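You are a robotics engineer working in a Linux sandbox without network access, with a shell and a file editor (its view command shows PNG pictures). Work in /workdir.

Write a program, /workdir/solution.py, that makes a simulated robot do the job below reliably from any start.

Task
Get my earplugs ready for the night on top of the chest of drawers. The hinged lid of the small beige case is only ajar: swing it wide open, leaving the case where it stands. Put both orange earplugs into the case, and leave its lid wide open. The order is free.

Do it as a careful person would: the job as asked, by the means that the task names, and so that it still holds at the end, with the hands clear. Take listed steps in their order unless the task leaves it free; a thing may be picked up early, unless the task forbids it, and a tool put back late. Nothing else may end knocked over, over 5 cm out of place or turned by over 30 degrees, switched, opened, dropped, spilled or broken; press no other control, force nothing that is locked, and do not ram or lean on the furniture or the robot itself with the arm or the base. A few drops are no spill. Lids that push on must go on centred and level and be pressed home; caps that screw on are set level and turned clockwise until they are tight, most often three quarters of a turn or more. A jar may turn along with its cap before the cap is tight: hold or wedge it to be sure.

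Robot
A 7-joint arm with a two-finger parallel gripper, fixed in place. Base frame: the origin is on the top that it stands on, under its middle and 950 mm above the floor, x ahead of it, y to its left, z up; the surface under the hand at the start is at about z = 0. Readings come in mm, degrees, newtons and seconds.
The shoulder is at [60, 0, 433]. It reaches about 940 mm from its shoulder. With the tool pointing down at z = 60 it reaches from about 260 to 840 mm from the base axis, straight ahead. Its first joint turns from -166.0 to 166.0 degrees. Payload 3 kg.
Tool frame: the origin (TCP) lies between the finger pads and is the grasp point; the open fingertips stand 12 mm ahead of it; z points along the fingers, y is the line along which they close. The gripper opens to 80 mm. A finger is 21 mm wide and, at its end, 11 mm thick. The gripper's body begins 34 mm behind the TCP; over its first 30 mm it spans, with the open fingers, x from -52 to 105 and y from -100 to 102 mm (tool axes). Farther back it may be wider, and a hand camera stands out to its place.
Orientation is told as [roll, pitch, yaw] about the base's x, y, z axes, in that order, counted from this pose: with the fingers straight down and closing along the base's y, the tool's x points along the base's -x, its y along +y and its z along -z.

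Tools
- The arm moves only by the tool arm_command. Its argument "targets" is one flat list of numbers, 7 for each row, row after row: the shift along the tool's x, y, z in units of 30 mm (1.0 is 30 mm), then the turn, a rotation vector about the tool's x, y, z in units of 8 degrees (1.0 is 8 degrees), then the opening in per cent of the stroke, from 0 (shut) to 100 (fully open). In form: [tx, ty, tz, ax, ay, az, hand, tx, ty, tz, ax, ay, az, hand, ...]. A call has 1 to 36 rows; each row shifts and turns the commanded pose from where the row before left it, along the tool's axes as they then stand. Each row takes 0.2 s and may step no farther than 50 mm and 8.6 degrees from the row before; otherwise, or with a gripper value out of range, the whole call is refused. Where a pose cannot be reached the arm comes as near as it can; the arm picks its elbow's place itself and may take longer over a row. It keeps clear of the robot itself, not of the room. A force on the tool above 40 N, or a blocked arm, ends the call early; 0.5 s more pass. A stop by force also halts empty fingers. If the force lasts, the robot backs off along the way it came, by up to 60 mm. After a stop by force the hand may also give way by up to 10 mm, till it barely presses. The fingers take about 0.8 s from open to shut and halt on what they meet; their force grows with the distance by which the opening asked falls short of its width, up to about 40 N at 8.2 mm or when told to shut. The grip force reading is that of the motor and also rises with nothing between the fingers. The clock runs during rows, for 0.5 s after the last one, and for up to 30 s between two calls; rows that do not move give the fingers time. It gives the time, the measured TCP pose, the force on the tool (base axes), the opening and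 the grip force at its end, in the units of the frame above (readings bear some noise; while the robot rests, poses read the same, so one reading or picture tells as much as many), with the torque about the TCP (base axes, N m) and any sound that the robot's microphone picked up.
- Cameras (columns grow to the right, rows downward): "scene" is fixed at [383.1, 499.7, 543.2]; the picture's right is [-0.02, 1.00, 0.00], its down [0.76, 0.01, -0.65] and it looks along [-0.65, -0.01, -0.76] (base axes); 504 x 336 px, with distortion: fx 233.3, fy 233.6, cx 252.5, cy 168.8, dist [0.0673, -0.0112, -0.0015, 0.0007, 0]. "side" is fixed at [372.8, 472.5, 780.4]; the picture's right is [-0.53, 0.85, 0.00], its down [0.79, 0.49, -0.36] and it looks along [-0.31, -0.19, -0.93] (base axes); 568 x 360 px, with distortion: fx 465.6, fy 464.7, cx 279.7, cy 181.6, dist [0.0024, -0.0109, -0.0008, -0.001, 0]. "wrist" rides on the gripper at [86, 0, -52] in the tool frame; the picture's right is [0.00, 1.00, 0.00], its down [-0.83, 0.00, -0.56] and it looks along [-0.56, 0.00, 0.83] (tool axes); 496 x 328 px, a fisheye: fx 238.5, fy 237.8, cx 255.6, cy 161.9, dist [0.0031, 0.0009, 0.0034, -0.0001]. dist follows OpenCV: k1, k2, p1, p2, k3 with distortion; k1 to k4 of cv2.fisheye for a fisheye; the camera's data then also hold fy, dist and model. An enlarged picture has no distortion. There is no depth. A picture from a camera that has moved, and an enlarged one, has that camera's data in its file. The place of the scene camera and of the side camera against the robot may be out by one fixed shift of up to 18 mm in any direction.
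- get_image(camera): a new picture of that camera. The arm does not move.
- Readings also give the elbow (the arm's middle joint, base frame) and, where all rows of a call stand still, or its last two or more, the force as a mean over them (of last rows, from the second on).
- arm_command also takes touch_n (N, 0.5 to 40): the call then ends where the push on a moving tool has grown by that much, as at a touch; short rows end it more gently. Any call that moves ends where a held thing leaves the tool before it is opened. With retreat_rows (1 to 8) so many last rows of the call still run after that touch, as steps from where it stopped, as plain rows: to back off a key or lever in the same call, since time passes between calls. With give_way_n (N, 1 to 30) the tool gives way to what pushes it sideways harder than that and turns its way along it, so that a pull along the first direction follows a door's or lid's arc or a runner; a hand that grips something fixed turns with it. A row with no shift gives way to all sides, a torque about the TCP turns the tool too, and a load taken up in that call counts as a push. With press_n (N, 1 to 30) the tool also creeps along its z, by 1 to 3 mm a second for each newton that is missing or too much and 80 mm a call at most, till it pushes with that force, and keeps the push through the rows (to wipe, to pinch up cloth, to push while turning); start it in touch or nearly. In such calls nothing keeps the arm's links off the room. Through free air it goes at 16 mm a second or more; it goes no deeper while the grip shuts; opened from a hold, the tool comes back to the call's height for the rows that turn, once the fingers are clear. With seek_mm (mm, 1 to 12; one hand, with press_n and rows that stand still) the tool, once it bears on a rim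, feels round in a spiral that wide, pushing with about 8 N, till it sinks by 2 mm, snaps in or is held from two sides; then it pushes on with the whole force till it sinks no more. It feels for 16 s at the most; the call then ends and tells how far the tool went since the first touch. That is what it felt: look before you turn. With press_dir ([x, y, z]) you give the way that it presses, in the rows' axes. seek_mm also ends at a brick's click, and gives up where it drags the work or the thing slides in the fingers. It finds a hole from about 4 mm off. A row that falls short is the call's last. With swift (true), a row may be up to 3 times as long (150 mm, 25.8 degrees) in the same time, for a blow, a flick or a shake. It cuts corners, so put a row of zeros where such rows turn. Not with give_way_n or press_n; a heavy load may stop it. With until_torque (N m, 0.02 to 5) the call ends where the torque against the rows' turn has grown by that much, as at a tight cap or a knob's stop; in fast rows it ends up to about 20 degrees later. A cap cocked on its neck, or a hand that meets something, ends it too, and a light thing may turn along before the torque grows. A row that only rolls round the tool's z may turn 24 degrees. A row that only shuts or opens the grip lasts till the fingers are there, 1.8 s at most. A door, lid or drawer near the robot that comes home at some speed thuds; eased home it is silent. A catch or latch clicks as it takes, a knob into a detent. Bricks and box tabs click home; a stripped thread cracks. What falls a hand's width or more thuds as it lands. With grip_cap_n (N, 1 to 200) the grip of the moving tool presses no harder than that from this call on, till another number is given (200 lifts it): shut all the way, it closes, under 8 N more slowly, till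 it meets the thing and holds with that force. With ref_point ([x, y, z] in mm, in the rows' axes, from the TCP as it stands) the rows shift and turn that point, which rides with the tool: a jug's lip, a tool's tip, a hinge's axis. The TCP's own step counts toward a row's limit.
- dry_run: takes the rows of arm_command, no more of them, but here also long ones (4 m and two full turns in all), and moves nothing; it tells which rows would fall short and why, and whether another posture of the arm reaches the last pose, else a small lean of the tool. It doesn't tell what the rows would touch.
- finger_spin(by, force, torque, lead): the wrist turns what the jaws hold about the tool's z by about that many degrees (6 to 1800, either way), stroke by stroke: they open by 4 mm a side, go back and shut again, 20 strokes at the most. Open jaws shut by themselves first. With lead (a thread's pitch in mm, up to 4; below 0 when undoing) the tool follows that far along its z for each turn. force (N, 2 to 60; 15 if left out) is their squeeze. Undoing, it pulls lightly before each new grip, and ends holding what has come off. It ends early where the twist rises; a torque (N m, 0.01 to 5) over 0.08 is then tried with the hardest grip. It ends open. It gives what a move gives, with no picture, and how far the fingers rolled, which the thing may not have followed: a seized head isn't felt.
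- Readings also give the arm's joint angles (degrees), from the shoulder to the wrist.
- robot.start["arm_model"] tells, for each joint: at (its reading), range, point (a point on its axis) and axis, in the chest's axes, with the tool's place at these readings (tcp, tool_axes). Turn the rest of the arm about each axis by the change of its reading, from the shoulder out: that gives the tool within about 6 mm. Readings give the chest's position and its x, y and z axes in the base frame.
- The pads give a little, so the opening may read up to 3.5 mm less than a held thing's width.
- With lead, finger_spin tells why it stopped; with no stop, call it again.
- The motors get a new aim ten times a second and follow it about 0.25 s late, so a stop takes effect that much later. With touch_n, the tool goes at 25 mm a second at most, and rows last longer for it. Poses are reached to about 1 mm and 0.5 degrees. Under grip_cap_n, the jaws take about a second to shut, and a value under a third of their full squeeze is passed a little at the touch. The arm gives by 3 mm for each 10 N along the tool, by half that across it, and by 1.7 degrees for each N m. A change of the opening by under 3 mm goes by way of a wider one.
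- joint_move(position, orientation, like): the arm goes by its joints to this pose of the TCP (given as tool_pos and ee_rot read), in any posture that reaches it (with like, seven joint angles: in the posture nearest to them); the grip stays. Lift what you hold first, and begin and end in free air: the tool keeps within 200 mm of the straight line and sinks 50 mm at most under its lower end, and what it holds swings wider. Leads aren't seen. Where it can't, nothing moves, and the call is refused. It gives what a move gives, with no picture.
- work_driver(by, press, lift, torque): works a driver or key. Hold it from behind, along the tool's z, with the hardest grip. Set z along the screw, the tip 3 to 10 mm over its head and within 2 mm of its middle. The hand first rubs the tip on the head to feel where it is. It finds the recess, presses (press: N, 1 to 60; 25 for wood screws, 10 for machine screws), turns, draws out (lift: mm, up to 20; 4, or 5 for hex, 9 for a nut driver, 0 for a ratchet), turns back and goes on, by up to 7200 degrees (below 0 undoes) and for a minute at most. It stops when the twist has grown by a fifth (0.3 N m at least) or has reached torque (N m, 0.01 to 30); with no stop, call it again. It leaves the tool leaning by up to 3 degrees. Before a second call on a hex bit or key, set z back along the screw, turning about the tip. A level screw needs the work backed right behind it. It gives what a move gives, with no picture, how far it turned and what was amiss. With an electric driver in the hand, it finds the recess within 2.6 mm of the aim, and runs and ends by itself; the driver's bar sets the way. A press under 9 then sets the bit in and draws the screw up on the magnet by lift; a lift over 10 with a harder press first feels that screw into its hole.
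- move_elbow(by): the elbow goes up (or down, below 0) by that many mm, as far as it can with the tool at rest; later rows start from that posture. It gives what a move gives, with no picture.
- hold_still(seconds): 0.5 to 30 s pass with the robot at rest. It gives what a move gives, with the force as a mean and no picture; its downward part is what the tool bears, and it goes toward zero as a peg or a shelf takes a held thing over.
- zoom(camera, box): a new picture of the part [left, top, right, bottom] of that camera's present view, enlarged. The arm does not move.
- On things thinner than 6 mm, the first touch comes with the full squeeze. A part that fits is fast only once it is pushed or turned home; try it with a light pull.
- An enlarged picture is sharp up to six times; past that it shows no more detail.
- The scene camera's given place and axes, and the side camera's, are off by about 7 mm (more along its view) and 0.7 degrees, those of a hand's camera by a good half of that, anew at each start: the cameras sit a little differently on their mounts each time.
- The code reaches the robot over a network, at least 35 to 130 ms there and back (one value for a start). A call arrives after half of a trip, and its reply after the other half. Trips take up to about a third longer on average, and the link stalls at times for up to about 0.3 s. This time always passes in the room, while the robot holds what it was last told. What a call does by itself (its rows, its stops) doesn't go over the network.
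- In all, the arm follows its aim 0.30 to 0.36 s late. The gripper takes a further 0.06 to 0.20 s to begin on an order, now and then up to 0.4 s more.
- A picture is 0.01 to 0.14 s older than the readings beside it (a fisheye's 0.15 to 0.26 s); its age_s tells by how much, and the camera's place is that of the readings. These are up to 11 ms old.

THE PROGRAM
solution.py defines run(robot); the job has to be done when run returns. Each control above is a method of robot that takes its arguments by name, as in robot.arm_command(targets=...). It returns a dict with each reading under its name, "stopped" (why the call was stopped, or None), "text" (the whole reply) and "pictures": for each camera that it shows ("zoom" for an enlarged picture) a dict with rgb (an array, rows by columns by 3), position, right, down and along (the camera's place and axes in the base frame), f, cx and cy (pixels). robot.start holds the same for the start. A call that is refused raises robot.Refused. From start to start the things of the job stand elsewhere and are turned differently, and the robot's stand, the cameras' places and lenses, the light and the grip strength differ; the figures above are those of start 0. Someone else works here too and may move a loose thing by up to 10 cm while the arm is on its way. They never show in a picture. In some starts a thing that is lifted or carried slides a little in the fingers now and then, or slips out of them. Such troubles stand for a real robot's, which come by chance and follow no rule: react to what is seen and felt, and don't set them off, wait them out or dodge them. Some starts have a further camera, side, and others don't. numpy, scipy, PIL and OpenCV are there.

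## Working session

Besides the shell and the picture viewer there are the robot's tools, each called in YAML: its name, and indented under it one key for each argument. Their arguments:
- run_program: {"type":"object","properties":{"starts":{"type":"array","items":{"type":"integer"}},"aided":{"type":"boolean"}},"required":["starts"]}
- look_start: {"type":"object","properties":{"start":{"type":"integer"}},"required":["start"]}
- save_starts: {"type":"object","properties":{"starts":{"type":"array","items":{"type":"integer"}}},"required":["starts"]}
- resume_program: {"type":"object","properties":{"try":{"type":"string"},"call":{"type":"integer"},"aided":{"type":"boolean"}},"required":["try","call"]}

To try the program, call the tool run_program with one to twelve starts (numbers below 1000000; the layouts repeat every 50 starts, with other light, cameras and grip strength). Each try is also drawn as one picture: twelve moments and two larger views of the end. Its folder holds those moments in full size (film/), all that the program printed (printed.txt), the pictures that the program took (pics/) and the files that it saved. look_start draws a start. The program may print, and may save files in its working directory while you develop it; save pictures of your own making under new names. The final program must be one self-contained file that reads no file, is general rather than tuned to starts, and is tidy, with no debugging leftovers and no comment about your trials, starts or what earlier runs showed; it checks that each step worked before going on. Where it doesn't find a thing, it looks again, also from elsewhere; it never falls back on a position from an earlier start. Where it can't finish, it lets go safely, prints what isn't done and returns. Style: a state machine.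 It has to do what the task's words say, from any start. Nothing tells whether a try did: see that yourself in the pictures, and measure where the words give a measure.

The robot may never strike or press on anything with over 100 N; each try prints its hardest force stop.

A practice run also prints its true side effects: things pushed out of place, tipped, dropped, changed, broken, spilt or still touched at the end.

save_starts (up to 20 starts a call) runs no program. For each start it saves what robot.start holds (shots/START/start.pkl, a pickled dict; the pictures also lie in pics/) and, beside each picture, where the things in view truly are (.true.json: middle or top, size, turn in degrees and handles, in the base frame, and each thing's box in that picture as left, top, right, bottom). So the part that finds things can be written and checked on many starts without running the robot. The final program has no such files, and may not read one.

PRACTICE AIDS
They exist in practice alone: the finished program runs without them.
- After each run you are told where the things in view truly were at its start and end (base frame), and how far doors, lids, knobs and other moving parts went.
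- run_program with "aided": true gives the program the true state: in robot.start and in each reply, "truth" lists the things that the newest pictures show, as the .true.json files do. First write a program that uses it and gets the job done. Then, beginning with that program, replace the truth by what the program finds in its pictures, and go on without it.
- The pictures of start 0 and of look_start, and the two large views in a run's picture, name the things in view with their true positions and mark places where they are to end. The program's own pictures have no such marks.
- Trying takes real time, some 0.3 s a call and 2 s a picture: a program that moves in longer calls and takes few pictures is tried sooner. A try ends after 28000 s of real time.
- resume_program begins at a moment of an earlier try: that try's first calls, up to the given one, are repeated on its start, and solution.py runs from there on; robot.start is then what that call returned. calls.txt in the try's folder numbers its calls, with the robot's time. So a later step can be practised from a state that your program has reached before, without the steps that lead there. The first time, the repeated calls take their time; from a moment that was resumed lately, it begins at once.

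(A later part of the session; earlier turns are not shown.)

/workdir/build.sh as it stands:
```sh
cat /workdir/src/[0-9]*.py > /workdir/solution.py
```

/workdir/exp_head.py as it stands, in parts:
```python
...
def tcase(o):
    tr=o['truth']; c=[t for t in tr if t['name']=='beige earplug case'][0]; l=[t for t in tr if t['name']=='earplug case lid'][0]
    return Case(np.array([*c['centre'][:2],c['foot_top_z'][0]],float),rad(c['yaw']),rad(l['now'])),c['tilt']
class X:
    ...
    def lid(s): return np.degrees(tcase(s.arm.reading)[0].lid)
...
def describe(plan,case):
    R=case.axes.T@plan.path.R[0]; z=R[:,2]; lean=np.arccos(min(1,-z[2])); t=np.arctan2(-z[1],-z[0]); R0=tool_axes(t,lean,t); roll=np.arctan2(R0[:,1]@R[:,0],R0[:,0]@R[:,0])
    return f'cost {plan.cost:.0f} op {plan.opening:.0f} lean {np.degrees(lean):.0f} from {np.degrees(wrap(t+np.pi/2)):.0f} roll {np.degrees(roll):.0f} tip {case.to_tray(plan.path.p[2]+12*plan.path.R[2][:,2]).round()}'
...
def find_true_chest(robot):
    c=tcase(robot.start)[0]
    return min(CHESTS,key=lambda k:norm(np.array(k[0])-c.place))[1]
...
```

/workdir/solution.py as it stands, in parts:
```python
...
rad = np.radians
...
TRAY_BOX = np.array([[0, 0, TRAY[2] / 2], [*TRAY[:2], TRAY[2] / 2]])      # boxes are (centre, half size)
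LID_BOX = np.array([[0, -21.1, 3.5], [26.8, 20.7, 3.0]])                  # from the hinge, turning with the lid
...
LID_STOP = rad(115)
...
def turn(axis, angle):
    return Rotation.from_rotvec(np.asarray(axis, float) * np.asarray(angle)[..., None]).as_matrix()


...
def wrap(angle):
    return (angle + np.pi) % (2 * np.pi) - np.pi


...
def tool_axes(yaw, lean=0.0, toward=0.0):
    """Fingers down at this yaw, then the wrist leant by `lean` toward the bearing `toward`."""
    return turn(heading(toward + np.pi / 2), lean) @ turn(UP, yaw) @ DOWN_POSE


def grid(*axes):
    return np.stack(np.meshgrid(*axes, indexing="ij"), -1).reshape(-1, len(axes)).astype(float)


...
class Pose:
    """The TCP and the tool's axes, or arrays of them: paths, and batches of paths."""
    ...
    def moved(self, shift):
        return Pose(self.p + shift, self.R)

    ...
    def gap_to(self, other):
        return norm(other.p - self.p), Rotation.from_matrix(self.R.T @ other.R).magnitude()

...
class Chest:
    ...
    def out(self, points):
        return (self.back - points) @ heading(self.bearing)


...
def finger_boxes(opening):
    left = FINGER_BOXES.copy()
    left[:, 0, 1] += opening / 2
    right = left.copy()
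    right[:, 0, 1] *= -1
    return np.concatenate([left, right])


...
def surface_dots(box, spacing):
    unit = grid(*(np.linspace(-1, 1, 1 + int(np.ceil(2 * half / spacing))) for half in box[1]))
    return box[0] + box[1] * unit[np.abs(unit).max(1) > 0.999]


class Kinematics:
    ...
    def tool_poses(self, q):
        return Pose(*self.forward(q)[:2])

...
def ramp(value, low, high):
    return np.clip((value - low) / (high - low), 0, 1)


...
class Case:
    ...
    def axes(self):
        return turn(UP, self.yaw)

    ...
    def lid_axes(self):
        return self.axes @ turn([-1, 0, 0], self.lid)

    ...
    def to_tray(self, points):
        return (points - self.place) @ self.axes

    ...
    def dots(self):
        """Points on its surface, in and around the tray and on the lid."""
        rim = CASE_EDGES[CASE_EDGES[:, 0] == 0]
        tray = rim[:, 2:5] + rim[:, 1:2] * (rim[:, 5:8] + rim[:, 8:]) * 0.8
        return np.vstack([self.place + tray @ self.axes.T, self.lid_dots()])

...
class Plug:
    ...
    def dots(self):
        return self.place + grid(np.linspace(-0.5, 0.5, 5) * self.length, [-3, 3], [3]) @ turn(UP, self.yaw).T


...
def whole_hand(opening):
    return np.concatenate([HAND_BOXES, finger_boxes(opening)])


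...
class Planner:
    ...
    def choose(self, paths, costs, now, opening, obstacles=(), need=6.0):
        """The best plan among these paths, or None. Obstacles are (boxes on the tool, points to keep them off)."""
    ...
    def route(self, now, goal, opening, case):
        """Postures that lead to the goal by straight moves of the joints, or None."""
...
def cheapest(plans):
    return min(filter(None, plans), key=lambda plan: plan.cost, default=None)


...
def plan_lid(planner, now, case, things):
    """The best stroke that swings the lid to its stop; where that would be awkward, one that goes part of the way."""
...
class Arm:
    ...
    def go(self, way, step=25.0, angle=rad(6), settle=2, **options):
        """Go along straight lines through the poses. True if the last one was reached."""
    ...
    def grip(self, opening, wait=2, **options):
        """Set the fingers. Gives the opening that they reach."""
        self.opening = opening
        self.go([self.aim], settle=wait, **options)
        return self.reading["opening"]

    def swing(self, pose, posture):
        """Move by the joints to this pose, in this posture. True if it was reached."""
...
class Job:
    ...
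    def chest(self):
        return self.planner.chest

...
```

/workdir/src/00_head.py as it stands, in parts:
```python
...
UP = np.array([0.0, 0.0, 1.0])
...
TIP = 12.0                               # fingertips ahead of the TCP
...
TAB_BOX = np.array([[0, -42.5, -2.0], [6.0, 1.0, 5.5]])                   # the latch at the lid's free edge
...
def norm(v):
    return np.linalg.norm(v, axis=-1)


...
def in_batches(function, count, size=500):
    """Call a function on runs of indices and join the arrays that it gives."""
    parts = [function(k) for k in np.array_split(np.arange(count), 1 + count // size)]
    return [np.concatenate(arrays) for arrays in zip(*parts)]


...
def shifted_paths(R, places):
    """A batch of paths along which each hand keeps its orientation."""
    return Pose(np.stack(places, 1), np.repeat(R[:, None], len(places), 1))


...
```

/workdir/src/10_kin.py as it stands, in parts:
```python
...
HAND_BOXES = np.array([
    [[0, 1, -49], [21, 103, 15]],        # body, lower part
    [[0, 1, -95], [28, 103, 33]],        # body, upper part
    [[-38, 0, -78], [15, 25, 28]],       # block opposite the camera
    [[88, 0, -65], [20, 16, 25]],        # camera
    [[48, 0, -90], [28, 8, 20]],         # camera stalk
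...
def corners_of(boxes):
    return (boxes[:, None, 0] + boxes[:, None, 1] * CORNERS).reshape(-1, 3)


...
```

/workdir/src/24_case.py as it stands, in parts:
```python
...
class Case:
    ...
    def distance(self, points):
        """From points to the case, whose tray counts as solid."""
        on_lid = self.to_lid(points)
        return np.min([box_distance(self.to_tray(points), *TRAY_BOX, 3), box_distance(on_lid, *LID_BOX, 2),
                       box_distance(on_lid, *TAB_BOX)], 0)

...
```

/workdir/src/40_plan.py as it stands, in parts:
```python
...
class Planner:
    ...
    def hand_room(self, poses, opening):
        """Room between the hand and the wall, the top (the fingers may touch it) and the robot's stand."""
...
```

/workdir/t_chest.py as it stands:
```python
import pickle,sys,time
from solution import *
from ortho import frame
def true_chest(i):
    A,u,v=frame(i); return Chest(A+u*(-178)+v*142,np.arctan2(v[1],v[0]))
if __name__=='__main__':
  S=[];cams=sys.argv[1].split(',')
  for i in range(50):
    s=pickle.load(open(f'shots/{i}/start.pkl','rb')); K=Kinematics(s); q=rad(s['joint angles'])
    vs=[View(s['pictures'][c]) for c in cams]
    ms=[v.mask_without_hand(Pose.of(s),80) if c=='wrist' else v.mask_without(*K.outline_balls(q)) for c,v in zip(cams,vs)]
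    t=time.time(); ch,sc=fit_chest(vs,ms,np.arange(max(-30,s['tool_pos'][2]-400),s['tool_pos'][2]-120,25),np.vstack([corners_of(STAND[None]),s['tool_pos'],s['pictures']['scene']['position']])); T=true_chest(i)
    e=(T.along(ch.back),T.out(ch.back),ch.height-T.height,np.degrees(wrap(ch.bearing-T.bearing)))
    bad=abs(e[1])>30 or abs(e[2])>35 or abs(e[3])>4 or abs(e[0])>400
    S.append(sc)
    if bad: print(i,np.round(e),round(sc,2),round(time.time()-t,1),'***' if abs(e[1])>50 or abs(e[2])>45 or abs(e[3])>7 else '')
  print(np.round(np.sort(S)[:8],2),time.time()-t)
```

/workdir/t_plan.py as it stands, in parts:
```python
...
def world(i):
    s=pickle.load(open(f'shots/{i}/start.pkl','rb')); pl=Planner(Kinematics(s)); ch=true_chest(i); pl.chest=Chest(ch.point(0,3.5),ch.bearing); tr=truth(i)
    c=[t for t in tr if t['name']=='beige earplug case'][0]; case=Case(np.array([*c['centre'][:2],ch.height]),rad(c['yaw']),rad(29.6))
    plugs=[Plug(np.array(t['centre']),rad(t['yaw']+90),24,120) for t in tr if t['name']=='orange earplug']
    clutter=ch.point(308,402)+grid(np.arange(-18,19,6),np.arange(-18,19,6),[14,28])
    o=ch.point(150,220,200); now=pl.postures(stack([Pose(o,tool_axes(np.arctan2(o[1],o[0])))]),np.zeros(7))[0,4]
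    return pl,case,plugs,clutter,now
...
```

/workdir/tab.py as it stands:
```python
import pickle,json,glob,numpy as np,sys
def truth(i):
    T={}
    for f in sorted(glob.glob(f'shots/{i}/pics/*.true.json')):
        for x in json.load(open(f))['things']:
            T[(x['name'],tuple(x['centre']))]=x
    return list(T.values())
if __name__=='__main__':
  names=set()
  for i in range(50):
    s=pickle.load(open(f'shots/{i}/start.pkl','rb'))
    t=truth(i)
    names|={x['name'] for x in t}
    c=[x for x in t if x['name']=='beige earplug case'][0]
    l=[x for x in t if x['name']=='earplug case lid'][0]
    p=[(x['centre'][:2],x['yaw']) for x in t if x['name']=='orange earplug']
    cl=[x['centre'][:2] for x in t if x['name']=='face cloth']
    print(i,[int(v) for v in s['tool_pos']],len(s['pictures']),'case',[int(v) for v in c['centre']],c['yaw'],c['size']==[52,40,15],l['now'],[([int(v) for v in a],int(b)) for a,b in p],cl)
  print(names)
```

run_program:
  starts: [0,7,3,19,48]
  aided: true

```text
start 0: the program ran to its end; ended at 87 s after 45 calls; force stops 0; side effects: earplug case was pushed out of place; picture: runs/017_start0/film.png
truly, at the start (base frame, mm): earplug case lid middle [185.0, 397.0, 28.0], turned to 29.6 degrees (shut 0.0, open 115.0); orange earplug middle [198.0, 481.0, 4.0], turned 135.0 degrees; beige earplug case middle [187.0, 393.0, 8.0], turned 19.0 degrees; orange earplug middle [311.0, 453.0, 4.0], turned 135.0 degrees; face cloth middle [2.0, 113.0, 3.0]
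truly, at the end (base frame, mm): earplug case lid middle [144.0, 437.0, 36.0], turned to 68.4 degrees (shut 0.0, open 115.0); orange earplug middle [198.0, 481.0, 4.0], turned 135.0 degrees; beige earplug case middle [160.0, 436.0, 8.0], turned 84.0 degrees; orange earplug middle [311.0, 453.0, 4.0], turned 135.0 degrees; face cloth middle [2.0, 113.0, 3.0]
truly, parts that move: earplug case lid turns from 0 (shut) to 115 (open) degrees: 29.6 at the start, 29.6 to 68.4 on the way, 68.4 at the end
cost 23 op 20 lean 30 from 20 roll 15 tip [ 36. -19.  16.]
30(0,0,0) 31(0,0,0) 38(1,2,3) 47(0,3,5) 54(1,5,7) 55(2,8,12) 58(2,11,16) 59(1,13,18) 60(2,15,21) 55(1,21,21) 55(1,21,21) 55(1,21,21)
cost 3 op 20 lean 38 from 30 roll -0 tip [  4. -18.  31.]
55(0,0,0) 55(0,0,0) 58(-0,1,2) 59(0,4,6) 61(2,7,10) 62(2,9,13) 63(3,11,17) 63(2,14,20) 64(2,15,22) 64(2,17,24) 64(2,17,24) 64(2,17,24)
cost 2 op 20 lean 38 from 20 roll -0 tip [  3. -12.  37.]
64(0,0,0) 64(0,0,0) 64(1,2,3) 65(1,4,6) 66(2,7,10) 66(2,9,13) 67(3,10,15) 68(2,12,17) 68(2,13,18) 68(3,15,20) 68(3,15,20) 68(3,15,20)

start 7: the program ran to its end; ended at 26 s after 15 calls; force stops 0; side effects: none; picture: runs/017_start7/film.png
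truly, at the start (base frame, mm): earplug case lid middle [600.0, 153.0, 178.0], turned to 29.6 degrees (shut 0.0, open 115.0); orange earplug middle [420.0, -100.0, 154.0], turned -90.0 degrees; beige earplug case middle [597.0, 156.0, 158.0], turned -141.0 degrees; orange earplug middle [360.0, 0.0, 154.0], turned -90.0 degrees; black usb charger middle [290.0, 160.0, 163.0], turned 0.0 degrees; face cloth middle [819.0, 21.0, 153.0]; top chest drawer middle [600.0, 54.0, 10.0], slid to 0.0 (shut 0.0, open 343.0)
truly, at the end (base frame, mm): earplug case lid middle [619.0, 129.0, 185.0], turned to 104.8 degrees (shut 0.0, open 115.0); orange earplug middle [420.0, -100.0, 154.0], turned -90.0 degrees; beige earplug case middle [600.0, 153.0, 158.0], turned -141.0 degrees; orange earplug middle [360.0, 0.0, 154.0], turned -90.0 degrees; top chest drawer middle [600.0, 54.0, 10.0], slid to 0.0 (shut 0.0, open 343.0); face cloth middle [819.0, 21.0, 153.0]; black usb charger middle [290.0, 160.0, 163.0], turned 0.0 degrees; second chest drawer middle [600.0, 55.0, -196.0], slid to 0.0 (shut 0.0, open 343.0)
truly, parts that move: earplug case lid turns from 0 (shut) to 115 (open) degrees: 29.6 at the start, 29.6 to 104.8 on the way, 104.8 at the end; top chest drawer slides from 0 (shut) to 343 (open) mm: 0 at the start, 0 to 0 on the way, 0 at the end; second chest drawer slides from 0 (shut) to 343 (open) mm: 0 at the start, 0 to 0 on the way, 0 at the end
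cost 20 op 20 lean 38 from 0 roll -0 tip [ -0. -18.  19.]
30(0,0,0) 31(0,0,0) 41(-1,1,0) 50(-0,1,0) 60(-0,1,0) 70(0,2,0) 78(0,4,0) 87(-0,4,0) 96(-0,4,0) 105(-0,4,0) 105(-0,4,0) 105(-0,4,0)

start 3: the program crashed; ended at 26 s after 16 calls; force stops 0; side effects: none; picture: runs/017_start3/film.png
truly, at the start (base frame, mm): earplug case lid middle [282.0, 266.0, 28.0], turned to 29.6 degrees (shut 0.0, open 115.0); orange earplug middle [430.0, 150.0, 4.0], turned 90.0 degrees; beige earplug case middle [286.0, 265.0, 8.0], turned 78.0 degrees; orange earplug middle [490.0, 50.0, 4.0], turned 90.0 degrees; black usb charger middle [560.0, -110.0, 13.0], turned -180.0 degrees
truly, at the end (base frame, mm): earplug case lid middle [257.0, 270.0, 34.0], turned to 56.0 degrees (shut 0.0, open 115.0); orange earplug middle [430.0, 150.0, 4.0], turned 90.0 degrees; beige earplug case middle [267.0, 263.0, 8.0], turned 54.0 degrees; orange earplug middle [490.0, 50.0, 4.0], turned 90.0 degrees; face cloth middle [31.0, 29.0, 3.0]; top chest drawer middle [250.0, -4.0, -140.0], slid to 0.0 (shut 0.0, open 343.0); black usb charger middle [560.0, -110.0, 13.0], turned -180.0 degrees
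truly, parts that move: earplug case lid turns from 0 (shut) to 115 (open) degrees: 29.6 at the start, 29.6 to 60.9 on the way, 56 at the end; top chest drawer slides from 0 (shut) to 343 (open) mm: 0 at the start, 0 to 0 on the way, 0 at the end; second chest drawer slides from 0 (shut) to 343 (open) mm: 0 at the start, 0 to 0 on the way, 0 at the end
cost 39 op 80 lean 38 from -20 roll -15 tip [-68. -12.  10.]
30(0,0,0) 30(0,0,0) 39(1,1,0) 48(2,1,-1) 55(1,3,-4) 57(-1,6,-10) 59(-3,10,-15) 60(-5,12,-19) 61(-5,13,-21) 52(-6,17,-23,T5) 52(-6,18,-23) 56(-6,18,-24)
Traceback (most recent call last):
  File "solution.py", line 1553, in run
    stroke(x,plan_lid(x.pl,x.arm.joints,c,things))
    ~~~~~~^^^^^^^^^^^^^^^^^^^^^^^^^^^^^^^^^^^^^^^^
  File "solution.py", line 1534, in stroke
    for g in pl.route(arm.joints,plan.posture,arm.opening,c0):
             ~~~~~~~~^^^^^^^^^^^^^^^^^^^^^^^^^^^^^^^^^^^^^^^^
TypeError: 'NoneType' object is not iterable

start 19: the program ran to its end; ended at 82 s after 49 calls; force stops 0; side effects: earplug case was pushed out of place; picture: runs/017_start19/film.png
truly, at the start (base frame, mm): earplug case lid middle [101.0, 511.0, 28.0], turned to 29.6 degrees (shut 0.0, open 115.0); orange earplug middle [163.0, 445.0, 4.0], turned 135.0 degrees; beige earplug case middle [97.0, 513.0, 8.0], turned -114.0 degrees; orange earplug middle [276.0, 417.0, 4.0], turned 135.0 degrees; black usb charger middle [438.0, 354.0, 13.0], turned -135.0 degrees
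truly, at the end (base frame, mm): earplug case lid middle [153.0, 518.0, 34.0], turned to 54.2 degrees (shut 0.0, open 115.0); orange earplug middle [163.0, 445.0, 4.0], turned 135.0 degrees; beige earplug case middle [145.0, 510.0, 8.0], turned -43.0 degrees; orange earplug middle [276.0, 417.0, 4.0], turned 135.0 degrees; black usb charger middle [438.0, 354.0, 13.0], turned -135.0 degrees; face cloth middle [-34.0, 78.0, 3.0]
truly, parts that move: earplug case lid turns from 0 (shut) to 115 (open) degrees: 29.6 at the start, 29.6 to 78.7 on the way, 54.2 at the end
cost 72 op 80 lean 52 from 90 roll -15 tip [21. 33. 25.]
30(0,0,0) 34(0,0,0) 37(0,0,0) 42(-0,1,0) 46(-0,1,0) 52(-0,1,1) 54(-1,2,2) 55(-1,4,6) 56(-1,6,9) 56(-1,9,13) 56(-1,9,13) 56(-1,9,13)
cost 25 op 0 lean 30 from 80 roll 90 tip [ 24. -15.  31.]
56(0,0,0) 56(0,0,0) 58(1,1,2) 60(1,4,7) 61(2,7,11) 62(2,11,15) 63(3,13,19) 64(2,15,21) 64(3,16,23) 65(3,18,25) 65(3,18,25) 65(3,18,25)
cost 9 op 20 lean 30 from 50 roll 60 tip [ 26. -10.  35.]
65(0,0,0) 65(0,0,0) 67(0,1,2) 70(0,2,3) 72(1,4,5) 75(0,6,7) 78(1,8,8) 79(1,9,10) 69(1,11,10,T8) 48(1,15,10,T25) 54(-0,24,33) 54(-0,24,33)

start 48: the program ran to its end; ended at 83 s after 46 calls; force stops 0; side effects: earplug case was pushed out of place; picture: runs/017_start48/film.png
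truly, at the start (base frame, mm): earplug case lid middle [96.0, 510.0, 28.0], turned to 29.6 degrees (shut 0.0, open 115.0); orange earplug middle [163.0, 445.0, 4.0], turned 135.0 degrees; beige earplug case middle [95.0, 514.0, 8.0], turned -176.0 degrees; orange earplug middle [276.0, 417.0, 4.0], turned 135.0 degrees; black usb charger middle [438.0, 354.0, 13.0], turned -135.0 degrees
truly, at the end (base frame, mm): earplug case lid middle [69.0, 463.0, 36.0], turned to 67.6 degrees (shut 0.0, open 115.0); orange earplug middle [163.0, 445.0, 4.0], turned 135.0 degrees; beige earplug case middle [83.0, 469.0, 8.0], turned 116.0 degrees; orange earplug middle [276.0, 417.0, 4.0], turned 135.0 degrees; black usb charger middle [438.0, 354.0, 13.0], turned -135.0 degrees; top chest drawer middle [144.0, 209.0, -140.0], slid to 0.0 (shut 0.0, open 343.0); face cloth middle [-34.0, 78.0, 3.0]
truly, parts that move: earplug case lid turns from 0 (shut) to 115 (open) degrees: 29.6 at the start, 29.6 to 67.6 on the way, 67.6 at the end; top chest drawer slides from 0 (shut) to 343 (open) mm: 0 at the start, 0 to 0 on the way, 0 at the end
cost 40 op 80 lean 45 from -70 roll 30 tip [-27.  30.  32.]
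30(0,0,0) 31(0,0,0) 41(1,1,0) 50(1,1,-1) 55(1,4,-6) 56(0,7,-10) 56(-0,10,-15) 57(-0,12,-18) 57(-0,14,-20) 57(0,15,-21) 57(0,15,-21) 57(0,15,-21)
cost 12 op 20 lean 52 from -60 roll -15 tip [-30.   3.  30.]
57(0,0,0) 58(-0,1,-2) 59(-1,3,-6) 60(-2,6,-9) 61(-1,8,-13) 61(-2,11,-16) 62(-3,12,-18) 62(-2,14,-20) 62(-2,15,-23) 62(-3,16,-23) 62(-3,16,-23) 62(-3,16,-23)
cost 3 op 20 lean 52 from -50 roll -0 tip [ -5. -16.  31.]
62(0,0,0) 62(2,1,-2) 62(2,3,-4) 64(1,5,-7) 65(1,7,-10) 66(1,10,-14) 66(0,12,-16) 67(-0,14,-20) 67(-0,16,-22) 68(-1,18,-24) 68(-1,18,-24) 68(-1,18,-24)
```

```bash
cd /workdir && cat > body.py <<'EOF'
def run(robot):
    x=X(robot,find_true_chest(robot)); arm=x.arm; pl=x.pl
    c0=c=tcase(x.arm.reading)[0]
    things=np.vstack([np.array(t['centre'])+grid([-8,0,8],[-8,0,8],[3]) for t in robot.start['truth'] if t['name']=='orange earplug'])
    plan=plan_lid(x.pl,x.arm.joints,c,things)
    for g in pl.route(arm.joints,plan.posture,arm.opening,c0):
        a=arm.joints; n=int(np.ceil(np.abs(g-a).max()/rad(70)+1e-6))
        for q in np.linspace(a,g,n+1)[1:]: arm.swing(pl.kin.tool_poses(q[None])[0],q)
    arm.grip(plan.opening); out=[]
    arm.go([plan.path[1],plan.path[3]],step=8)
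    def rep():
        c,t=tcase(arm.reading); d=c0.to_tray(c.place)
        out.append(f'{np.degrees(c.lid):.0f}({d[0]:.0f},{d[1]:.0f},{np.degrees(wrap(c.yaw-c0.yaw)):.0f}'+(f',T{t})' if t else ')'))
    if c0.place[1]<400:
        for k in range(4,10): arm.go([plan.path[k]],step=0.4,settle=0); rep()
    else:
        arm.go([plan.path[5]],step=3); rep()
        arm.go([plan.path[10]],step=45); rep()
    print(describe(plan,c0),' '.join(out))
EOF
sh build.sh; cat exp_head.py body.py >> solution.py
```

```text
(no output)
```

run_program:
  starts: [0,48]
  aided: true

```text
start 0: the program ran to its end; ended at 37 s after 9 calls; force stops 0; side effects: none; picture: runs/018_start0/film.png
truly, at the start (base frame, mm): earplug case lid middle [185.0, 397.0, 28.0], turned to 29.6 degrees (shut 0.0, open 115.0); orange earplug middle [198.0, 481.0, 4.0], turned 135.0 degrees; beige earplug case middle [187.0, 393.0, 8.0], turned 19.0 degrees; orange earplug middle [311.0, 453.0, 4.0], turned 135.0 degrees; face cloth middle [2.0, 113.0, 3.0]
truly, at the end (base frame, mm): earplug case lid middle [179.0, 409.0, 26.0], turned to 22.5 degrees (shut 0.0, open 115.0); orange earplug middle [198.0, 481.0, 4.0], turned 135.0 degrees; beige earplug case middle [180.0, 407.0, 8.0], turned 39.0 degrees; orange earplug middle [311.0, 453.0, 4.0], turned 135.0 degrees; face cloth middle [2.0, 113.0, 3.0]
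truly, parts that move: earplug case lid turns from 0 (shut) to 115 (open) degrees: 29.6 at the start, 22.5 to 38 on the way, 22.5 at the end
cost 23 op 20 lean 30 from 20 roll 15 tip [ 36. -19.  16.] 35(0,3,5) 38(1,5,8) 37(0,6,9) 35(-0,9,12) 29(-1,12,16) 22(-2,16,20)

start 48: the program ran to its end; ended at 12 s after 5 calls; force stops 0; side effects: none; picture: runs/018_start48/film.png
truly, at the start (base frame, mm): earplug case lid middle [96.0, 510.0, 28.0], turned to 29.6 degrees (shut 0.0, open 115.0); orange earplug middle [163.0, 445.0, 4.0], turned 135.0 degrees; beige earplug case middle [95.0, 514.0, 8.0], turned -176.0 degrees; orange earplug middle [276.0, 417.0, 4.0], turned 135.0 degrees; black usb charger middle [438.0, 354.0, 13.0], turned -135.0 degrees
truly, at the end (base frame, mm): earplug case lid middle [91.0, 488.0, 34.0], turned to 52.5 degrees (shut 0.0, open 115.0); orange earplug middle [163.0, 445.0, 4.0], turned 135.0 degrees; beige earplug case middle [95.0, 499.0, 8.0], turned 162.0 degrees; orange earplug middle [276.0, 417.0, 4.0], turned 135.0 degrees; top chest drawer middle [144.0, 209.0, -140.0], slid to 0.0 (shut 0.0, open 343.0); black usb charger middle [438.0, 354.0, 13.0], turned -135.0 degrees; face cloth middle [-34.0, 78.0, 3.0]
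truly, parts that move: earplug case lid turns from 0 (shut) to 115 (open) degrees: 29.6 at the start, 29.6 to 52.5 on the way, 52.5 at the end; top chest drawer slides from 0 (shut) to 343 (open) mm: 0 at the start, 0 to 0 on the way, 0 at the end
cost 40 op 80 lean 45 from -70 roll 30 tip [-27.  30.  32.] 50(2,1,0) 53(1,15,-22)
```

```bash
cd /workdir && cat > src/43_pinch.py <<'EOF'
# ---------------------------------------------------------------- swinging the lid

def side_pinches(case):
    """Hand poses that pinch the lid across its width, and their costs."""
    flip, lean, radius = grid([-np.pi / 2, np.pi / 2], rad(np.arange(-70, 61, 7)), [34, 26]).T
    R = case.axes @ tool_axes(flip, lean, np.pi / 2)
    spots = case.hinge + np.column_stack([0 * radius, -radius, 0 * radius + LID_BOX[0, 2]]) @ case.lid_axes.T
    return Pose(spots - 4 * R[:, :, 2], R), 0.3 * (34 - radius)


def flat_pinches(case):
    """Hand poses that pinch the lid across its thickness, to one side of the latch, and their costs."""
    flip, slant, x = grid([0, np.pi], rad(np.arange(-60, 61, 10)), [-18, 18]).T
    R = case.lid_axes @ turn([0, 0, 1], slant) @ turn([1, 0, 0], np.pi / 2) @ tool_axes(flip)
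    spots = case.hinge + np.column_stack([x, 0 * x - 33, 0 * x + LID_BOX[0, 2]]) @ case.lid_axes.T
    return Pose(spots - 5 * R[:, :, 2], R), 10 + 5 * np.abs(slant)


def plan_pinch(planner, now, case, things, pinches, width):
    """A stroke in which the hand pinches the lid and turns with it about the hinge, as far as it can; or None."""
    grips, costs = pinches(case)
    left, opening = LID_STOP - rad(1) - case.lid, width + 14
    spans = np.array([left / parts for parts in (1, 1.4, 2, 3, 5) if parts == 1 or left / parts > rad(12)])
    kind, span = np.indices((len(grips), len(spans))).reshape(2, -1)
    grips, spans = grips[kind], spans[span]
    shares, backs = np.array([[0, 0, *np.linspace(0, 1, 9), 1, 1], [45, 20, *np.zeros(9), 20, 45]])
    swings = turn(-case.axes[:, 0], np.outer(spans, shares).ravel()).reshape(len(spans), -1, 3, 3)
    R = swings @ grips.R[:, None]
    paths = Pose(case.hinge + (swings @ (grips.p - case.hinge)[:, None, :, None])[..., 0] - backs[:, None] * R[..., 2], R)
    steepest = np.arccos(np.clip(-R[..., 2, 2].max(1), -1, 1))
    costs = costs[kind] + 9 * (left / spans - 1) + 8 * (spans < left) + 12 * ramp(steepest, rad(35), rad(75))
    tray = case.place + surface_dots(TRAY_BOX, 4) @ case.axes.T
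    obstacles = [(whole_hand(opening), things), (whole_hand(opening), tray), (finger_boxes(width), tray)]
    return planner.choose(paths, costs, now, opening, obstacles, need=5)


EOF
sh build.sh; cat > t_pinch.py <<'EOF'
from t_plan import *
for i in map(int,sys.argv[1:]):
    pl,case,plugs,clutter,now=world(i); t=time.time()
    things=np.vstack([clutter]+[p.dots() for p in plugs])
    s=f'{i} out {pl.chest.out(case.place):.0f} rel {np.degrees(wrap(case.yaw+np.pi/2-pl.chest.bearing)):.0f}:'
    for _ in range(7):
        plan=cheapest([plan_pinch(pl,now,case,things,side_pinches,53.6),plan_pinch(pl,now,case,things,flat_pinches,8)])
        if plan is None:
            case.lid+=rad(10); s+=f' NONE->{np.degrees(case.lid):.0f}'
        else:
            case.lid+=plan.path[2].gap_to(plan.path[-1])[1]; now=plan.posture
            z=case.axes.T@plan.path.R[0][:,2]
            s+=f' [{"side" if plan.opening>40 else "flat"} c{plan.cost:.0f} l{np.degrees(np.arctan2(-z[1],-z[2])):.0f} J5 {np.degrees(now[4]):.0f}]->{np.degrees(case.lid):.0f}'
        if case.lid>rad(110): break
    print(s,round(time.time()-t,1),flush=True)
EOF
python3 -c "
from solution import *
c=Case(np.zeros(3),0,rad(90)); P,_=flat_pinches(c); print(P.R[12].round(2),P.p[12])"
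export OMP_NUM_THREADS=1 OPENBLAS_NUM_THREADS=1; (python3 t_pinch.py $(seq 0 24) > a.txt 2>&1 & python3 t_pinch.py $(seq 25 49) > b.txt 2>&1; wait); cat a.txt b.txt
```

```text
[[-1.  0.  0.]
 [ 0.  1.  0.]
 [ 0.  0. -1.]] [-18.   24.5  53. ]
0 out 193 rel -26: [side c30 l-14 J5 -13]->58 [side c19 l-14 J5 -15]->86 [side c4 l-14 J5 -17]->114 6.2
1 out 175 rel 172: [side c29 l-14 J5 -60]->72 [flat c14 l-18 J5 -10]->114 3.6
2 out 173 rel -118: [side c16 l-28 J5 6]->90 [side c1 l-28 J5 6]->114 3.8
3 out 23 rel 78: NONE->40 NONE->50 NONE->60 [flat c85 l-30 J5 0]->78 NONE->88 NONE->98 NONE->108 1.0
4 out 158 rel 127: [side c27 l-21 J5 -22]->72 [side c6 l-21 J5 -21]->114 4.0
5 out 299 rel -3: [side c87 l35 J5 59]->46 [side c68 l28 J5 66]->60 [flat c17 l-30 J5 -22]->114 10.6
6 out 250 rel -126: [side c18 l-21 J5 13]->90 [side c2 l-0 J5 -0]->114 4.1
7 out 394 rel 39: [side c13 l-49 J5 -70]->114 1.3
8 out 314 rel 57: [side c16 l-28 J5 7]->114 1.5
9 out 209 rel 48: [side c22 l-28 J5 16]->72 [side c3 l-35 J5 21]->114 3.9
10 out 370 rel -54: [side c28 l-49 J5 -6]->72 [side c8 l-56 J5 -7]->114 5.1
11 out 269 rel -18: [side c21 l-14 J5 1]->72 [side c3 l-21 J5 3]->114 4.0
12 out 384 rel 4: [side c16 l-28 J5 -35]->90 [side c2 l-28 J5 -36]->114 3.9
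13 out 414 rel 113: [side c15 l-28 J5 -4]->90 [side c1 l-28 J5 -4]->114 4.3
14 out 372 rel 139: [side c19 l-7 J5 11]->72 [side c1 l-7 J5 9]->114 4.2
15 out 145 rel -82: [side c32 l7 J5 -24]->58 [side c17 l-7 J5 -27]->98 [side c1 l-0 J5 -0]->114 4.3
16 out 317 rel -129: [side c19 l-14 J5 14]->90 [side c1 l-0 J5 -0]->114 4.1
17 out 305 rel 88: [side c20 l-42 J5 4]->90 [side c1 l-35 J5 5]->114 4.2
18 out 341 rel 162: [side c12 l-49 J5 -41]->114 1.5
19 out 44 rel -159: [side c66 l21 J5 -19]->46 [side c41 l14 J5 -20]->69 [side c21 l14 J5 -19]->91 [side c6 l14 J5 -14]->114 2.6
20 out 222 rel -138: [side c20 l-14 J5 18]->90 [side c1 l-0 J5 -0]->114 4.4
21 out 163 rel 14: [side c23 l-35 J5 -60]->72 [side c5 l-42 J5 -67]->114 3.9
22 out 233 rel -176: [side c21 l-7 J5 14]->72 [side c1 l-7 J5 14]->114 4.1
23 out 47 rel -46: NONE->40 NONE->50 NONE->60 NONE->70 NONE->80 NONE->90 NONE->100 1.1
24 out 252 rel 101: [side c20 l-35 J5 3]->72 [side c5 l-35 J5 3]->114 4.0
25 out 349 rel -175: [side c12 l-28 J5 37]->114 1.3
26 out 180 rel -22: [side c47 l-7 J5 -109]->58 [side c26 l-14 J5 -130]->86 [side c8 l-21 J5 -144]->114 5.0
27 out 215 rel 17: [side c22 l-28 J5 -49]->72 [side c2 l-28 J5 -48]->114 3.6
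28 out 176 rel -95: [side c18 l-56 J5 -7]->114 1.3
29 out 410 rel 153: [side c12 l-49 J5 -40]->114 1.4
30 out 298 rel -170: [side c20 l-21 J5 36]->90 [side c1 l-21 J5 36]->114 3.9
31 out 189 rel -28: [side c22 l-28 J5 -24]->72 [side c2 l-35 J5 -28]->114 3.8
32 out 428 rel -179: [side c21 l-7 J5 16]->72 [side c2 l-7 J5 14]->114 4.0
33 out 414 rel 114: [side c16 l-21 J5 8]->90 [side c1 l-21 J5 7]->114 3.7
34 out 328 rel 147: [side c18 l-21 J5 46]->90 [side c1 l-21 J5 42]->114 3.7
35 out 155 rel -158: [side c29 l-7 J5 -52]->58 [side c21 l-7 J5 -51]->86 [side c9 l-14 J5 -54]->114 5.6
36 out 346 rel -25: [side c16 l-28 J5 -19]->90 [side c1 l-28 J5 -20]->114 3.9
37 out 269 rel -15: [side c22 l-14 J5 -15]->72 [side c4 l-21 J5 -20]->114 3.8
38 out 187 rel 135: [side c28 l-21 J5 -10]->58 [side c22 l-21 J5 -10]->86 [side c1 l-28 J5 -10]->114 5.5
39 out 387 rel -161: [side c12 l-28 J5 31]->114 1.3
40 out 406 rel 62: [side c27 l-49 J5 11]->72 [side c11 l-63 J5 12]->114 4.3
41 out 364 rel -114: [side c19 l-7 J5 9]->72 [side c1 l-7 J5 9]->114 4.4
42 out 76 rel 68: NONE->40 NONE->50 [flat c68 l-40 J5 -7]->71 [flat c57 l-19 J5 -137]->85 NONE->95 NONE->105 NONE->115 1.2
43 out 338 rel 64: [side c17 l-28 J5 1]->114 1.4
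44 out 160 rel -103: [side c17 l-21 J5 -3]->90 [side c1 l-0 J5 -0]->114 3.9
45 out 212 rel 2: [side c25 l-28 J5 -2]->72 [side c4 l-35 J5 -1]->114 4.2
46 out 204 rel -78: [side c17 l-14 J5 -4]->90 [side c1 l-7 J5 -2]->114 4.1
47 out 106 rel 25: [side c36 l-28 J5 -45]->58 [side c25 l-35 J5 -29]->86 [side c9 l-35 J5 -27]->114 4.8
48 out 42 rel 139: NONE->40 NONE->50 NONE->60 NONE->70 [flat c48 l-20 J5 32]->114 1.4
49 out 317 rel -33: [side c18 l-21 J5 -11]->90 [side c2 l-0 J5 0]->114 4.1
```

```bash
cd /workdir && cat > src/44_lid.py <<'EOF'
SP = [33, 37, 24, 62]
@dataclass
class Scoops:
    """A batch of ways to hold a fingertip under the lid: the hand's axes, the tip on the tool, its place along the lid."""
    R: np.ndarray
    tip: np.ndarray
    x: np.ndarray
    dots: np.ndarray        # on the working fingers, in the tool frame

    def __getitem__(self, index):
        return Scoops(self.R[index], self.tip[index], self.x[index], self.dots)

    def touch(self, case, radius, shift=0.0):
        """With the tips `radius` from the hinge: how far under the lid they must stay for the fingers
        just to touch it, and where along the lid they touch."""
        def batch(k):
            offsets = (self.dots - self.tip[k, None]) @ (self.R[k].transpose(0, 2, 1) @ case.lid_axes)
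            x, y, z = np.moveaxis(offsets, -1, 0).astype(np.float32, order="C")
            x += self.x[k, None] + shift
            reach = np.max([z - 4 * np.maximum(np.maximum(np.abs(x) - wide, np.abs(y - radius - middle) - deep), -0.7)
                            - 2.8 - level + thick for (_, middle, level), (wide, deep, thick) in (LID_BOX.tolist(), TAB_BOX.tolist())], 0)
            weights = np.exp(1.5 * (reach - reach.max(1, keepdims=True)))
            return reach.max(1), (weights * x).sum(1) / weights.sum(1)
        return in_batches(batch, len(self.R))

    def tcps(self, case, radius, depth):
        """The TCPs that put the tips `radius` from the hinge and `depth` under the lid."""
        spots = np.column_stack(np.broadcast_arrays(self.x, -radius, -depth))
        return case.hinge + spots @ case.lid_axes.T - (self.R @ self.tip[..., None])[..., 0]

    def slopes(self, case, radius):
        """How steeply the lid would slip off the fingers; 0 where they push squarely."""
        depth, *around = (self.touch(case, radius + dr, dx)[0] for dx, dr in ((0, 0), (-2.5, 0), (2.5, 0), (0, -2.5), (0, 2.5)))
        return norm(np.abs(np.array(around) - depth).reshape(2, 2, -1).max(1).T) / 2.5

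    def gaps(self, case, tcp):
        """The distance between the working fingers and the case."""
        return in_batches(lambda k: [case.distance(tcp[k, None] + self.dots @ self.R[k].transpose(0, 2, 1)).min(1)], len(tcp))[0]


def all_scoops(case, fingers):
    toward, lean, roll = grid(rad(np.arange(-120, 121, 10)), rad([15, 30, 38, 45, 52]), rad(np.arange(-90, 91, 15))).T
    toward = toward + case.yaw - np.pi / 2
    R = np.vstack([tool_axes(toward + roll, lean, toward), tool_axes(case.yaw + rad(np.arange(0, 360, 15)))])
    corners = corners_of(fingers)
    corners = corners[corners[:, 2] > TIP - 1]
    lead = np.exp((R[:, :, 2] + 1.2 * UP)[:, None] @ R @ corners.T / 2)[:, 0]
    kind, x = grid(np.arange(len(R)), np.arange(-20, 21, 4)).T
    dots = np.vstack([surface_dots(box, 3 if box[0, 2] > -5 else 8) for box in fingers])
    return Scoops(R, lead @ corners / lead.sum(1, keepdims=True), np.zeros(len(R)), dots)[kind.astype(int)], x


def plan_scoop(planner, now, case, things, opening, working, end):
    """A stroke in which the `working` fingers slip under the lid and swing it to the angle `end`, or None."""
    fingers = finger_boxes(opening).reshape(2, -1, 2, 3)
    stages = [replace(case, lid=angle) for angle in np.linspace(case.lid, end, 9)]
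    radii = np.interp([stage.lid for stage in stages], [rad(30), np.clip(case.lid, rad(SP[3]), rad(105)), LID_STOP], SP[:3])
    scoops, x = all_scoops(case, np.vstack(fingers[working]))
    scoops.x = x
    for stage, radius in ((case, radii[0]), (stages[-1], radii[-1])):
        scoops = scoops[planner.hand_room(Pose(scoops.tcps(stage, radius, 4), scoops.R), opening) > 4]

    # The fingers come in along the lid, a little below it, and must touch nothing on the way.
    normal = case.lid_axes[:, 2]
    entry = scoops.tcps(case, radii[0], scoops.touch(case, radii[0])[0] + 4)
    outward = (scoops.R[:, :, 2] @ normal)[:, None] * normal - scoops.R[:, :, 2]
    outward /= norm(outward)[:, None] + 1e-9
    gap = np.where(case.distance(entry + (scoops.R @ scoops.tip[..., None])[..., 0]) > 2, np.inf, 0)
    for back in (0, 6, 14, 24):
        keep = gap > 2
        scoops, entry, outward = scoops[keep], entry[keep], outward[keep]
        gap = np.minimum(gap[keep], scoops.gaps(case, entry + back * outward))
    depths, offsets = np.moveaxis([scoops.touch(stage, radius) for stage, radius in zip(stages, radii)], 1, 0)
    slopes = np.array([scoops.slopes(stage, radius) for stage, radius in zip(stages[::2], radii[::2])])
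    # The light case slides and turns most readily under a push that is off its middle, with the lid half open.
    risk = np.interp([stage.lid for stage in stages], rad([40, 55, 75, 95]), [0.3, 3, 3, 0.7])
    costs = (20 * (slopes ** 2).mean(0) + 10 * slopes.max(0) ** 2 + 12 * ramp(gap, 3.8, 2)
             + (risk[:, None] * np.abs(offsets)).max(0))
    keep = (gap > 2) & (slopes.max(0) < 1.5)
    if not keep.any():
        return None

    places = [scoops.tcps(stage, radius, depth) for stage, radius, depth in zip(stages, radii, depths)]
    outside, free, away = entry + 24 * outward, places[-1] - 9 * stages[-1].lid_axes[:, 2], 35 * UP - 15 * scoops.R[:, :, 2]
    paths = shifted_paths(scoops.R, [outside + away, outside, entry, *places, free, free + away])
    idle = np.vstack([HAND_BOXES, *(fingers[k] for k in (0, 1) if k not in working)])
    swept = np.vstack([stage.dots()[::3] for stage in stages[::2]])
    plan = planner.choose(paths[keep], costs[keep], now, opening, [(whole_hand(opening), things), (idle, swept)], need=5)
    if plan:
        k = np.abs(paths.p - plan.path.p).sum((1, 2)).argmin(); plan.info = (offsets[:, k].round(), slopes[:, k].round(1), gap[k].round(1))
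    return plan


def plan_lid(planner, now, case, things):
    return None


EOF
sh build.sh; cat > t_push.py <<'EOF'
from t_plan import *
np.set_printoptions(precision=1)
for i in map(int,sys.argv[1:]):
    pl,case,plugs,clutter,now=world(i); things=np.vstack([clutter]+[p.dots() for p in plugs])
    print(i,case.place)
    for a,b in ((29.6,115),(29.6,80),(29.6,50),(50,115),(50,80),(78,115)):
        case.lid=rad(a); t=time.time()
        plan=cheapest([plan_scoop(pl,now,case,things,o,w,rad(b)) for o,w in ((20,[0,1]),(0,[0,1]),(80,[0]),(80,[1]))])
        print('  ',a,b,plan and describe(plan,case).split(' q ')[0],plan and plan.info,round(time.time()-t,1),flush=True)
EOF
export OMP_NUM_THREADS=1 OPENBLAS_NUM_THREADS=1; (python3 t_push.py 3 23 > a.txt 2>&1 & python3 t_push.py 42 48 > b.txt 2>&1; wait); cat a.txt b.txt
```

```text
3 [286. 265.   0.]
   29.6 115 cost 92 op 80 lean 38 from -20 roll -15 (array([-20., -22., -22., -22., -22., -23., -23., -23., -24.]), array([0.5, 0.1, 0.1, 0.2, 0.2]), np.float64(3.0)) 2.1
   29.6 80 cost 88 op 80 lean 38 from -20 roll -15 (array([-20., -22., -21., -21., -22., -22., -22., -23., -23.]), array([0.5, 0.3, 0. , 0.1, 0.1]), np.float64(3.0)) 2.7
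   29.6 50 cost 63 op 80 lean 38 from -20 roll -15 (array([-20., -21., -22., -23., -22., -21., -21., -21., -22.]), array([0.5, 0.3, 0.4, 0.2, 0.1]), np.float64(3.0)) 3.6
   50 115 cost 67 op 80 lean 52 from -30 roll -15 (array([-4., -1., -4., -5., -7., -7., -7., -7., -8.]), array([1.1, 1.1, 0. , 0. , 0. ]), np.float64(3.0)) 3.8
   50 80 cost 34 op 80 lean 52 from -30 roll 15 (array([-1., -1., -1., -1., -1., -1., -2.,  0., -1.]), array([0.4, 0.2, 0.3, 0.5, 0.4]), np.float64(3.2)) 6.0
   78 115 cost 56 op 80 lean 30 from -90 roll 60 (array([-13., -13., -12., -12., -11., -10., -10., -10., -10.]), array([0.2, 0. , 0. , 0. , 0. ]), np.float64(3.7)) 5.0
23 [477. -64.   0.]
   29.6 115 cost 70 op 80 lean 30 from 10 roll 15 (array([15., 16., 16., 16., 16., 17., 17., 18., 18.]), array([0.7, 0.2, 0. , 0. , 0. ]), np.float64(3.2)) 4.5
   29.6 80 cost 55 op 20 lean 38 from 10 roll 0 (array([4., 4., 1., 4., 5., 4., 2., 2., 3.]), array([0.8, 0.3, 0.7, 0.2, 0.7]), np.float64(2.4)) 6.7
   29.6 50 cost 45 op 20 lean 38 from 10 roll 0 (array([4., 5., 5., 1., 0., 2., 3., 4., 4.]), array([0.8, 0.6, 0.4, 0.2, 0.3]), np.float64(2.4)) 8.7
   50 115 cost 16 op 80 lean 45 from 20 roll 15 (array([1., 0., 1., 1., 1., 2., 2., 2., 3.]), array([0.1, 0.3, 0.4, 0. , 0. ]), np.float64(3.6)) 10.7
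   50 80 cost 19 op 80 lean 52 from 20 roll -15 (array([ 0.,  0.,  1., -0., -0., -0., -0., -0., -1.]), array([0.2, 0.3, 0.2, 0.1, 0.2]), np.float64(2.7)) 15.9
   78 115 cost 22 op 80 lean 30 from 60 roll -30 (array([ 3., -0., -1., -3.,  3., 11., 10.,  9.,  9.]), array([0.4, 0.3, 0.3, 0.5, 0. ]), np.float64(3.6)) 11.2
42 [ 50. 351.   0.]
   29.6 115 cost 66 op 80 lean 38 from 10 roll 60 (array([-15., -16., -16., -16., -16., -16., -16., -16., -16.]), array([0.4, 0. , 0. , 0. , 0. ]), np.float64(3.2)) 4.8
   29.6 80 cost 59 op 80 lean 38 from -10 roll 60 (array([-13., -13., -13., -13., -13., -13., -13., -13., -13.]), array([0.4, 0.2, 0. , 0. , 0. ]), np.float64(2.3)) 6.4
   29.6 50 cost 43 op 20 lean 30 from -10 roll -0 (array([-0., -2., -4., -4., -2.,  3.,  2.,  0., -2.]), array([0.5, 0.6, 0.9, 0.4, 0.3]), np.float64(2.2)) 7.8
   50 115 cost 20 op 80 lean 45 from 20 roll -15 (array([ 1.,  2.,  1.,  2.,  2., -2., -2., -2., -2.]), array([0.3, 0.3, 0.6, 0. , 0. ]), np.float64(4.0)) 12.2
   50 80 cost 19 op 20 lean 52 from -20 roll 15 (array([2., 2., 1., 2., 2., 2., 2., 1., 2.]), array([0.2, 0.2, 0.3, 0.1, 0.4]), np.float64(3.7)) 16.7
   78 115 cost 20 op 80 lean 30 from -60 roll 30 (array([ -3.,   0.,   1.,   3.,  -3., -11., -10.,  -9.,  -9.]), array([0.4, 0.3, 0.3, 0.5, 0. ]), np.float64(3.6)) 12.3
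48 [ 95. 514.   0.]
   29.6 115 cost 108 op 80 lean 38 from -80 roll 15 (array([-26., -26., -25., -23., -24., -24., -24., -24., -24.]), array([1. , 0.7, 0.2, 0.2, 0.4]), np.float64(2.1)) 2.3
   29.6 80 cost 103 op 80 lean 45 from -80 roll 30 (array([-25., -25., -25., -25., -25., -24., -25., -25., -25.]), array([0.7, 0.5, 0.5, 0.2, 0.7]), np.float64(2.3)) 2.3
   29.6 50 cost 83 op 80 lean 45 from -80 roll 30 (array([-25., -25., -25., -25., -25., -25., -25., -25., -25.]), array([0.7, 0.6, 0.5, 0.6, 0.5]), np.float64(2.3)) 2.2
   50 115 cost 60 op 80 lean 52 from -70 roll 15 (array([-15., -14., -13., -13., -14., -18., -21., -22., -22.]), array([0.4, 0. , 0. , 0. , 0. ]), np.float64(3.7)) 5.0
   50 80 cost 61 op 80 lean 52 from -70 roll 15 (array([-15., -14., -14., -13., -13., -13., -13., -13., -14.]), array([0.4, 0.2, 0. , 0. , 0. ]), np.float64(3.7)) 5.2
   78 115 cost 15 op 80 lean 52 from -90 roll 15 (array([-1.,  1., -0.,  0., -1.,  1.,  2.,  2.,  3.]), array([0.4, 0.5, 0.2, 0. , 0. ]), np.float64(3.9)) 13.9
```

```bash
cd /workdir && cat >> exp_head.py <<'EOF'
def goto(x,plan):
    arm,pl=x.arm,x.pl; c0=tcase(arm.reading)[0]
    r=pl.route(arm.joints,plan.posture,arm.opening,c0)
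    if r is None: print('no route'); r=[plan.posture]; arm.go([arm.aim.moved(60*UP)])
    for g in r:
        a=arm.joints; n=int(np.ceil(np.abs(g-a).max()/rad(70)+1e-6))
        for q in np.linspace(a,g,n+1)[1:]: arm.swing(pl.kin.tool_poses(q[None])[0],q)
    arm.grip(plan.opening)
def rep(x,c0):
    c,t=tcase(x.arm.reading); d=c0.to_tray(c.place)
    return f'{np.degrees(c.lid):.0f}({d[0]:.0f},{d[1]:.0f},{np.degrees(wrap(c.yaw-c0.yaw)):.0f}'+(f',T{t})' if t else ')')+('!' if x.arm.reading['stopped'] else '')
def scoop(x,plan,step=6):
    arm=x.arm; c0=tcase(arm.reading)[0]; goto(x,plan); W=[plan.path[k] for k in range(len(plan.path))]; out=[]
    arm.go(W[1:3],step=5); out.append(rep(x,c0))
    for a,b in ((3,6),(6,9),(9,12)): arm.go(W[a:b],step=step,settle=0); out.append(rep(x,c0))
    arm.go(W[12:],step=10); out.append(rep(x,c0))
    print(describe(plan,c0),plan.info[0][[0,4,8]],' '.join(out))
def pinch(x,plan,cap=3):
    arm=x.arm; c0=tcase(arm.reading)[0]; goto(x,plan); W=[plan.path[k] for k in range(len(plan.path))]; out=[]
    arm.go(W[1:3],step=5,touch_n=4); out.append(rep(x,c0))
    w=arm.grip(0,wait=6,grip_cap_n=cap); out.append(f'w{w} f{arm.reading["finger_force"]} '+rep(x,c0))
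    for a,b in ((3,7),(7,11)): arm.go(W[a:b],step=5,angle=rad(4),settle=0); out.append(rep(x,c0)+f'F{norm(np.array(arm.reading["force"])):.0f}')
    arm.grip(plan.opening,wait=3); out.append(rep(x,c0))
    arm.go(W[11:],step=10); out.append(rep(x,c0))
    print('pinch',f'{plan.cost:.0f}',' '.join(out))
EOF
cat > body.py <<'EOF'
def run(robot):
    x=X(robot,find_true_chest(robot)); arm=x.arm; pl=x.pl
    things=np.vstack([np.array(t['centre'])+grid([-8,0,8],[-8,0,8],[3]) for t in robot.start['truth'] if t['name']=='orange earplug'])
    for _ in range(5):
        c=tcase(arm.reading)[0]
        if c.lid>rad(104): break
        plan=plan_pinch(pl,arm.joints,c,things,side_pinches,53.6)
        if plan: pinch(x,plan); continue
        end=rad(50) if c.lid<rad(42) else rad(80) if c.lid<rad(68) else LID_STOP
        scoop(x,cheapest([plan_scoop(pl,arm.joints,c,things,o,w,end) for o,w in ((20,[0,1]),(0,[0,1]),(80,[0]),(80,[1]))]))
EOF
sh build.sh; cat exp_head.py body.py >> solution.py; python3 -c "import solution"
```

```text
(no output)
```

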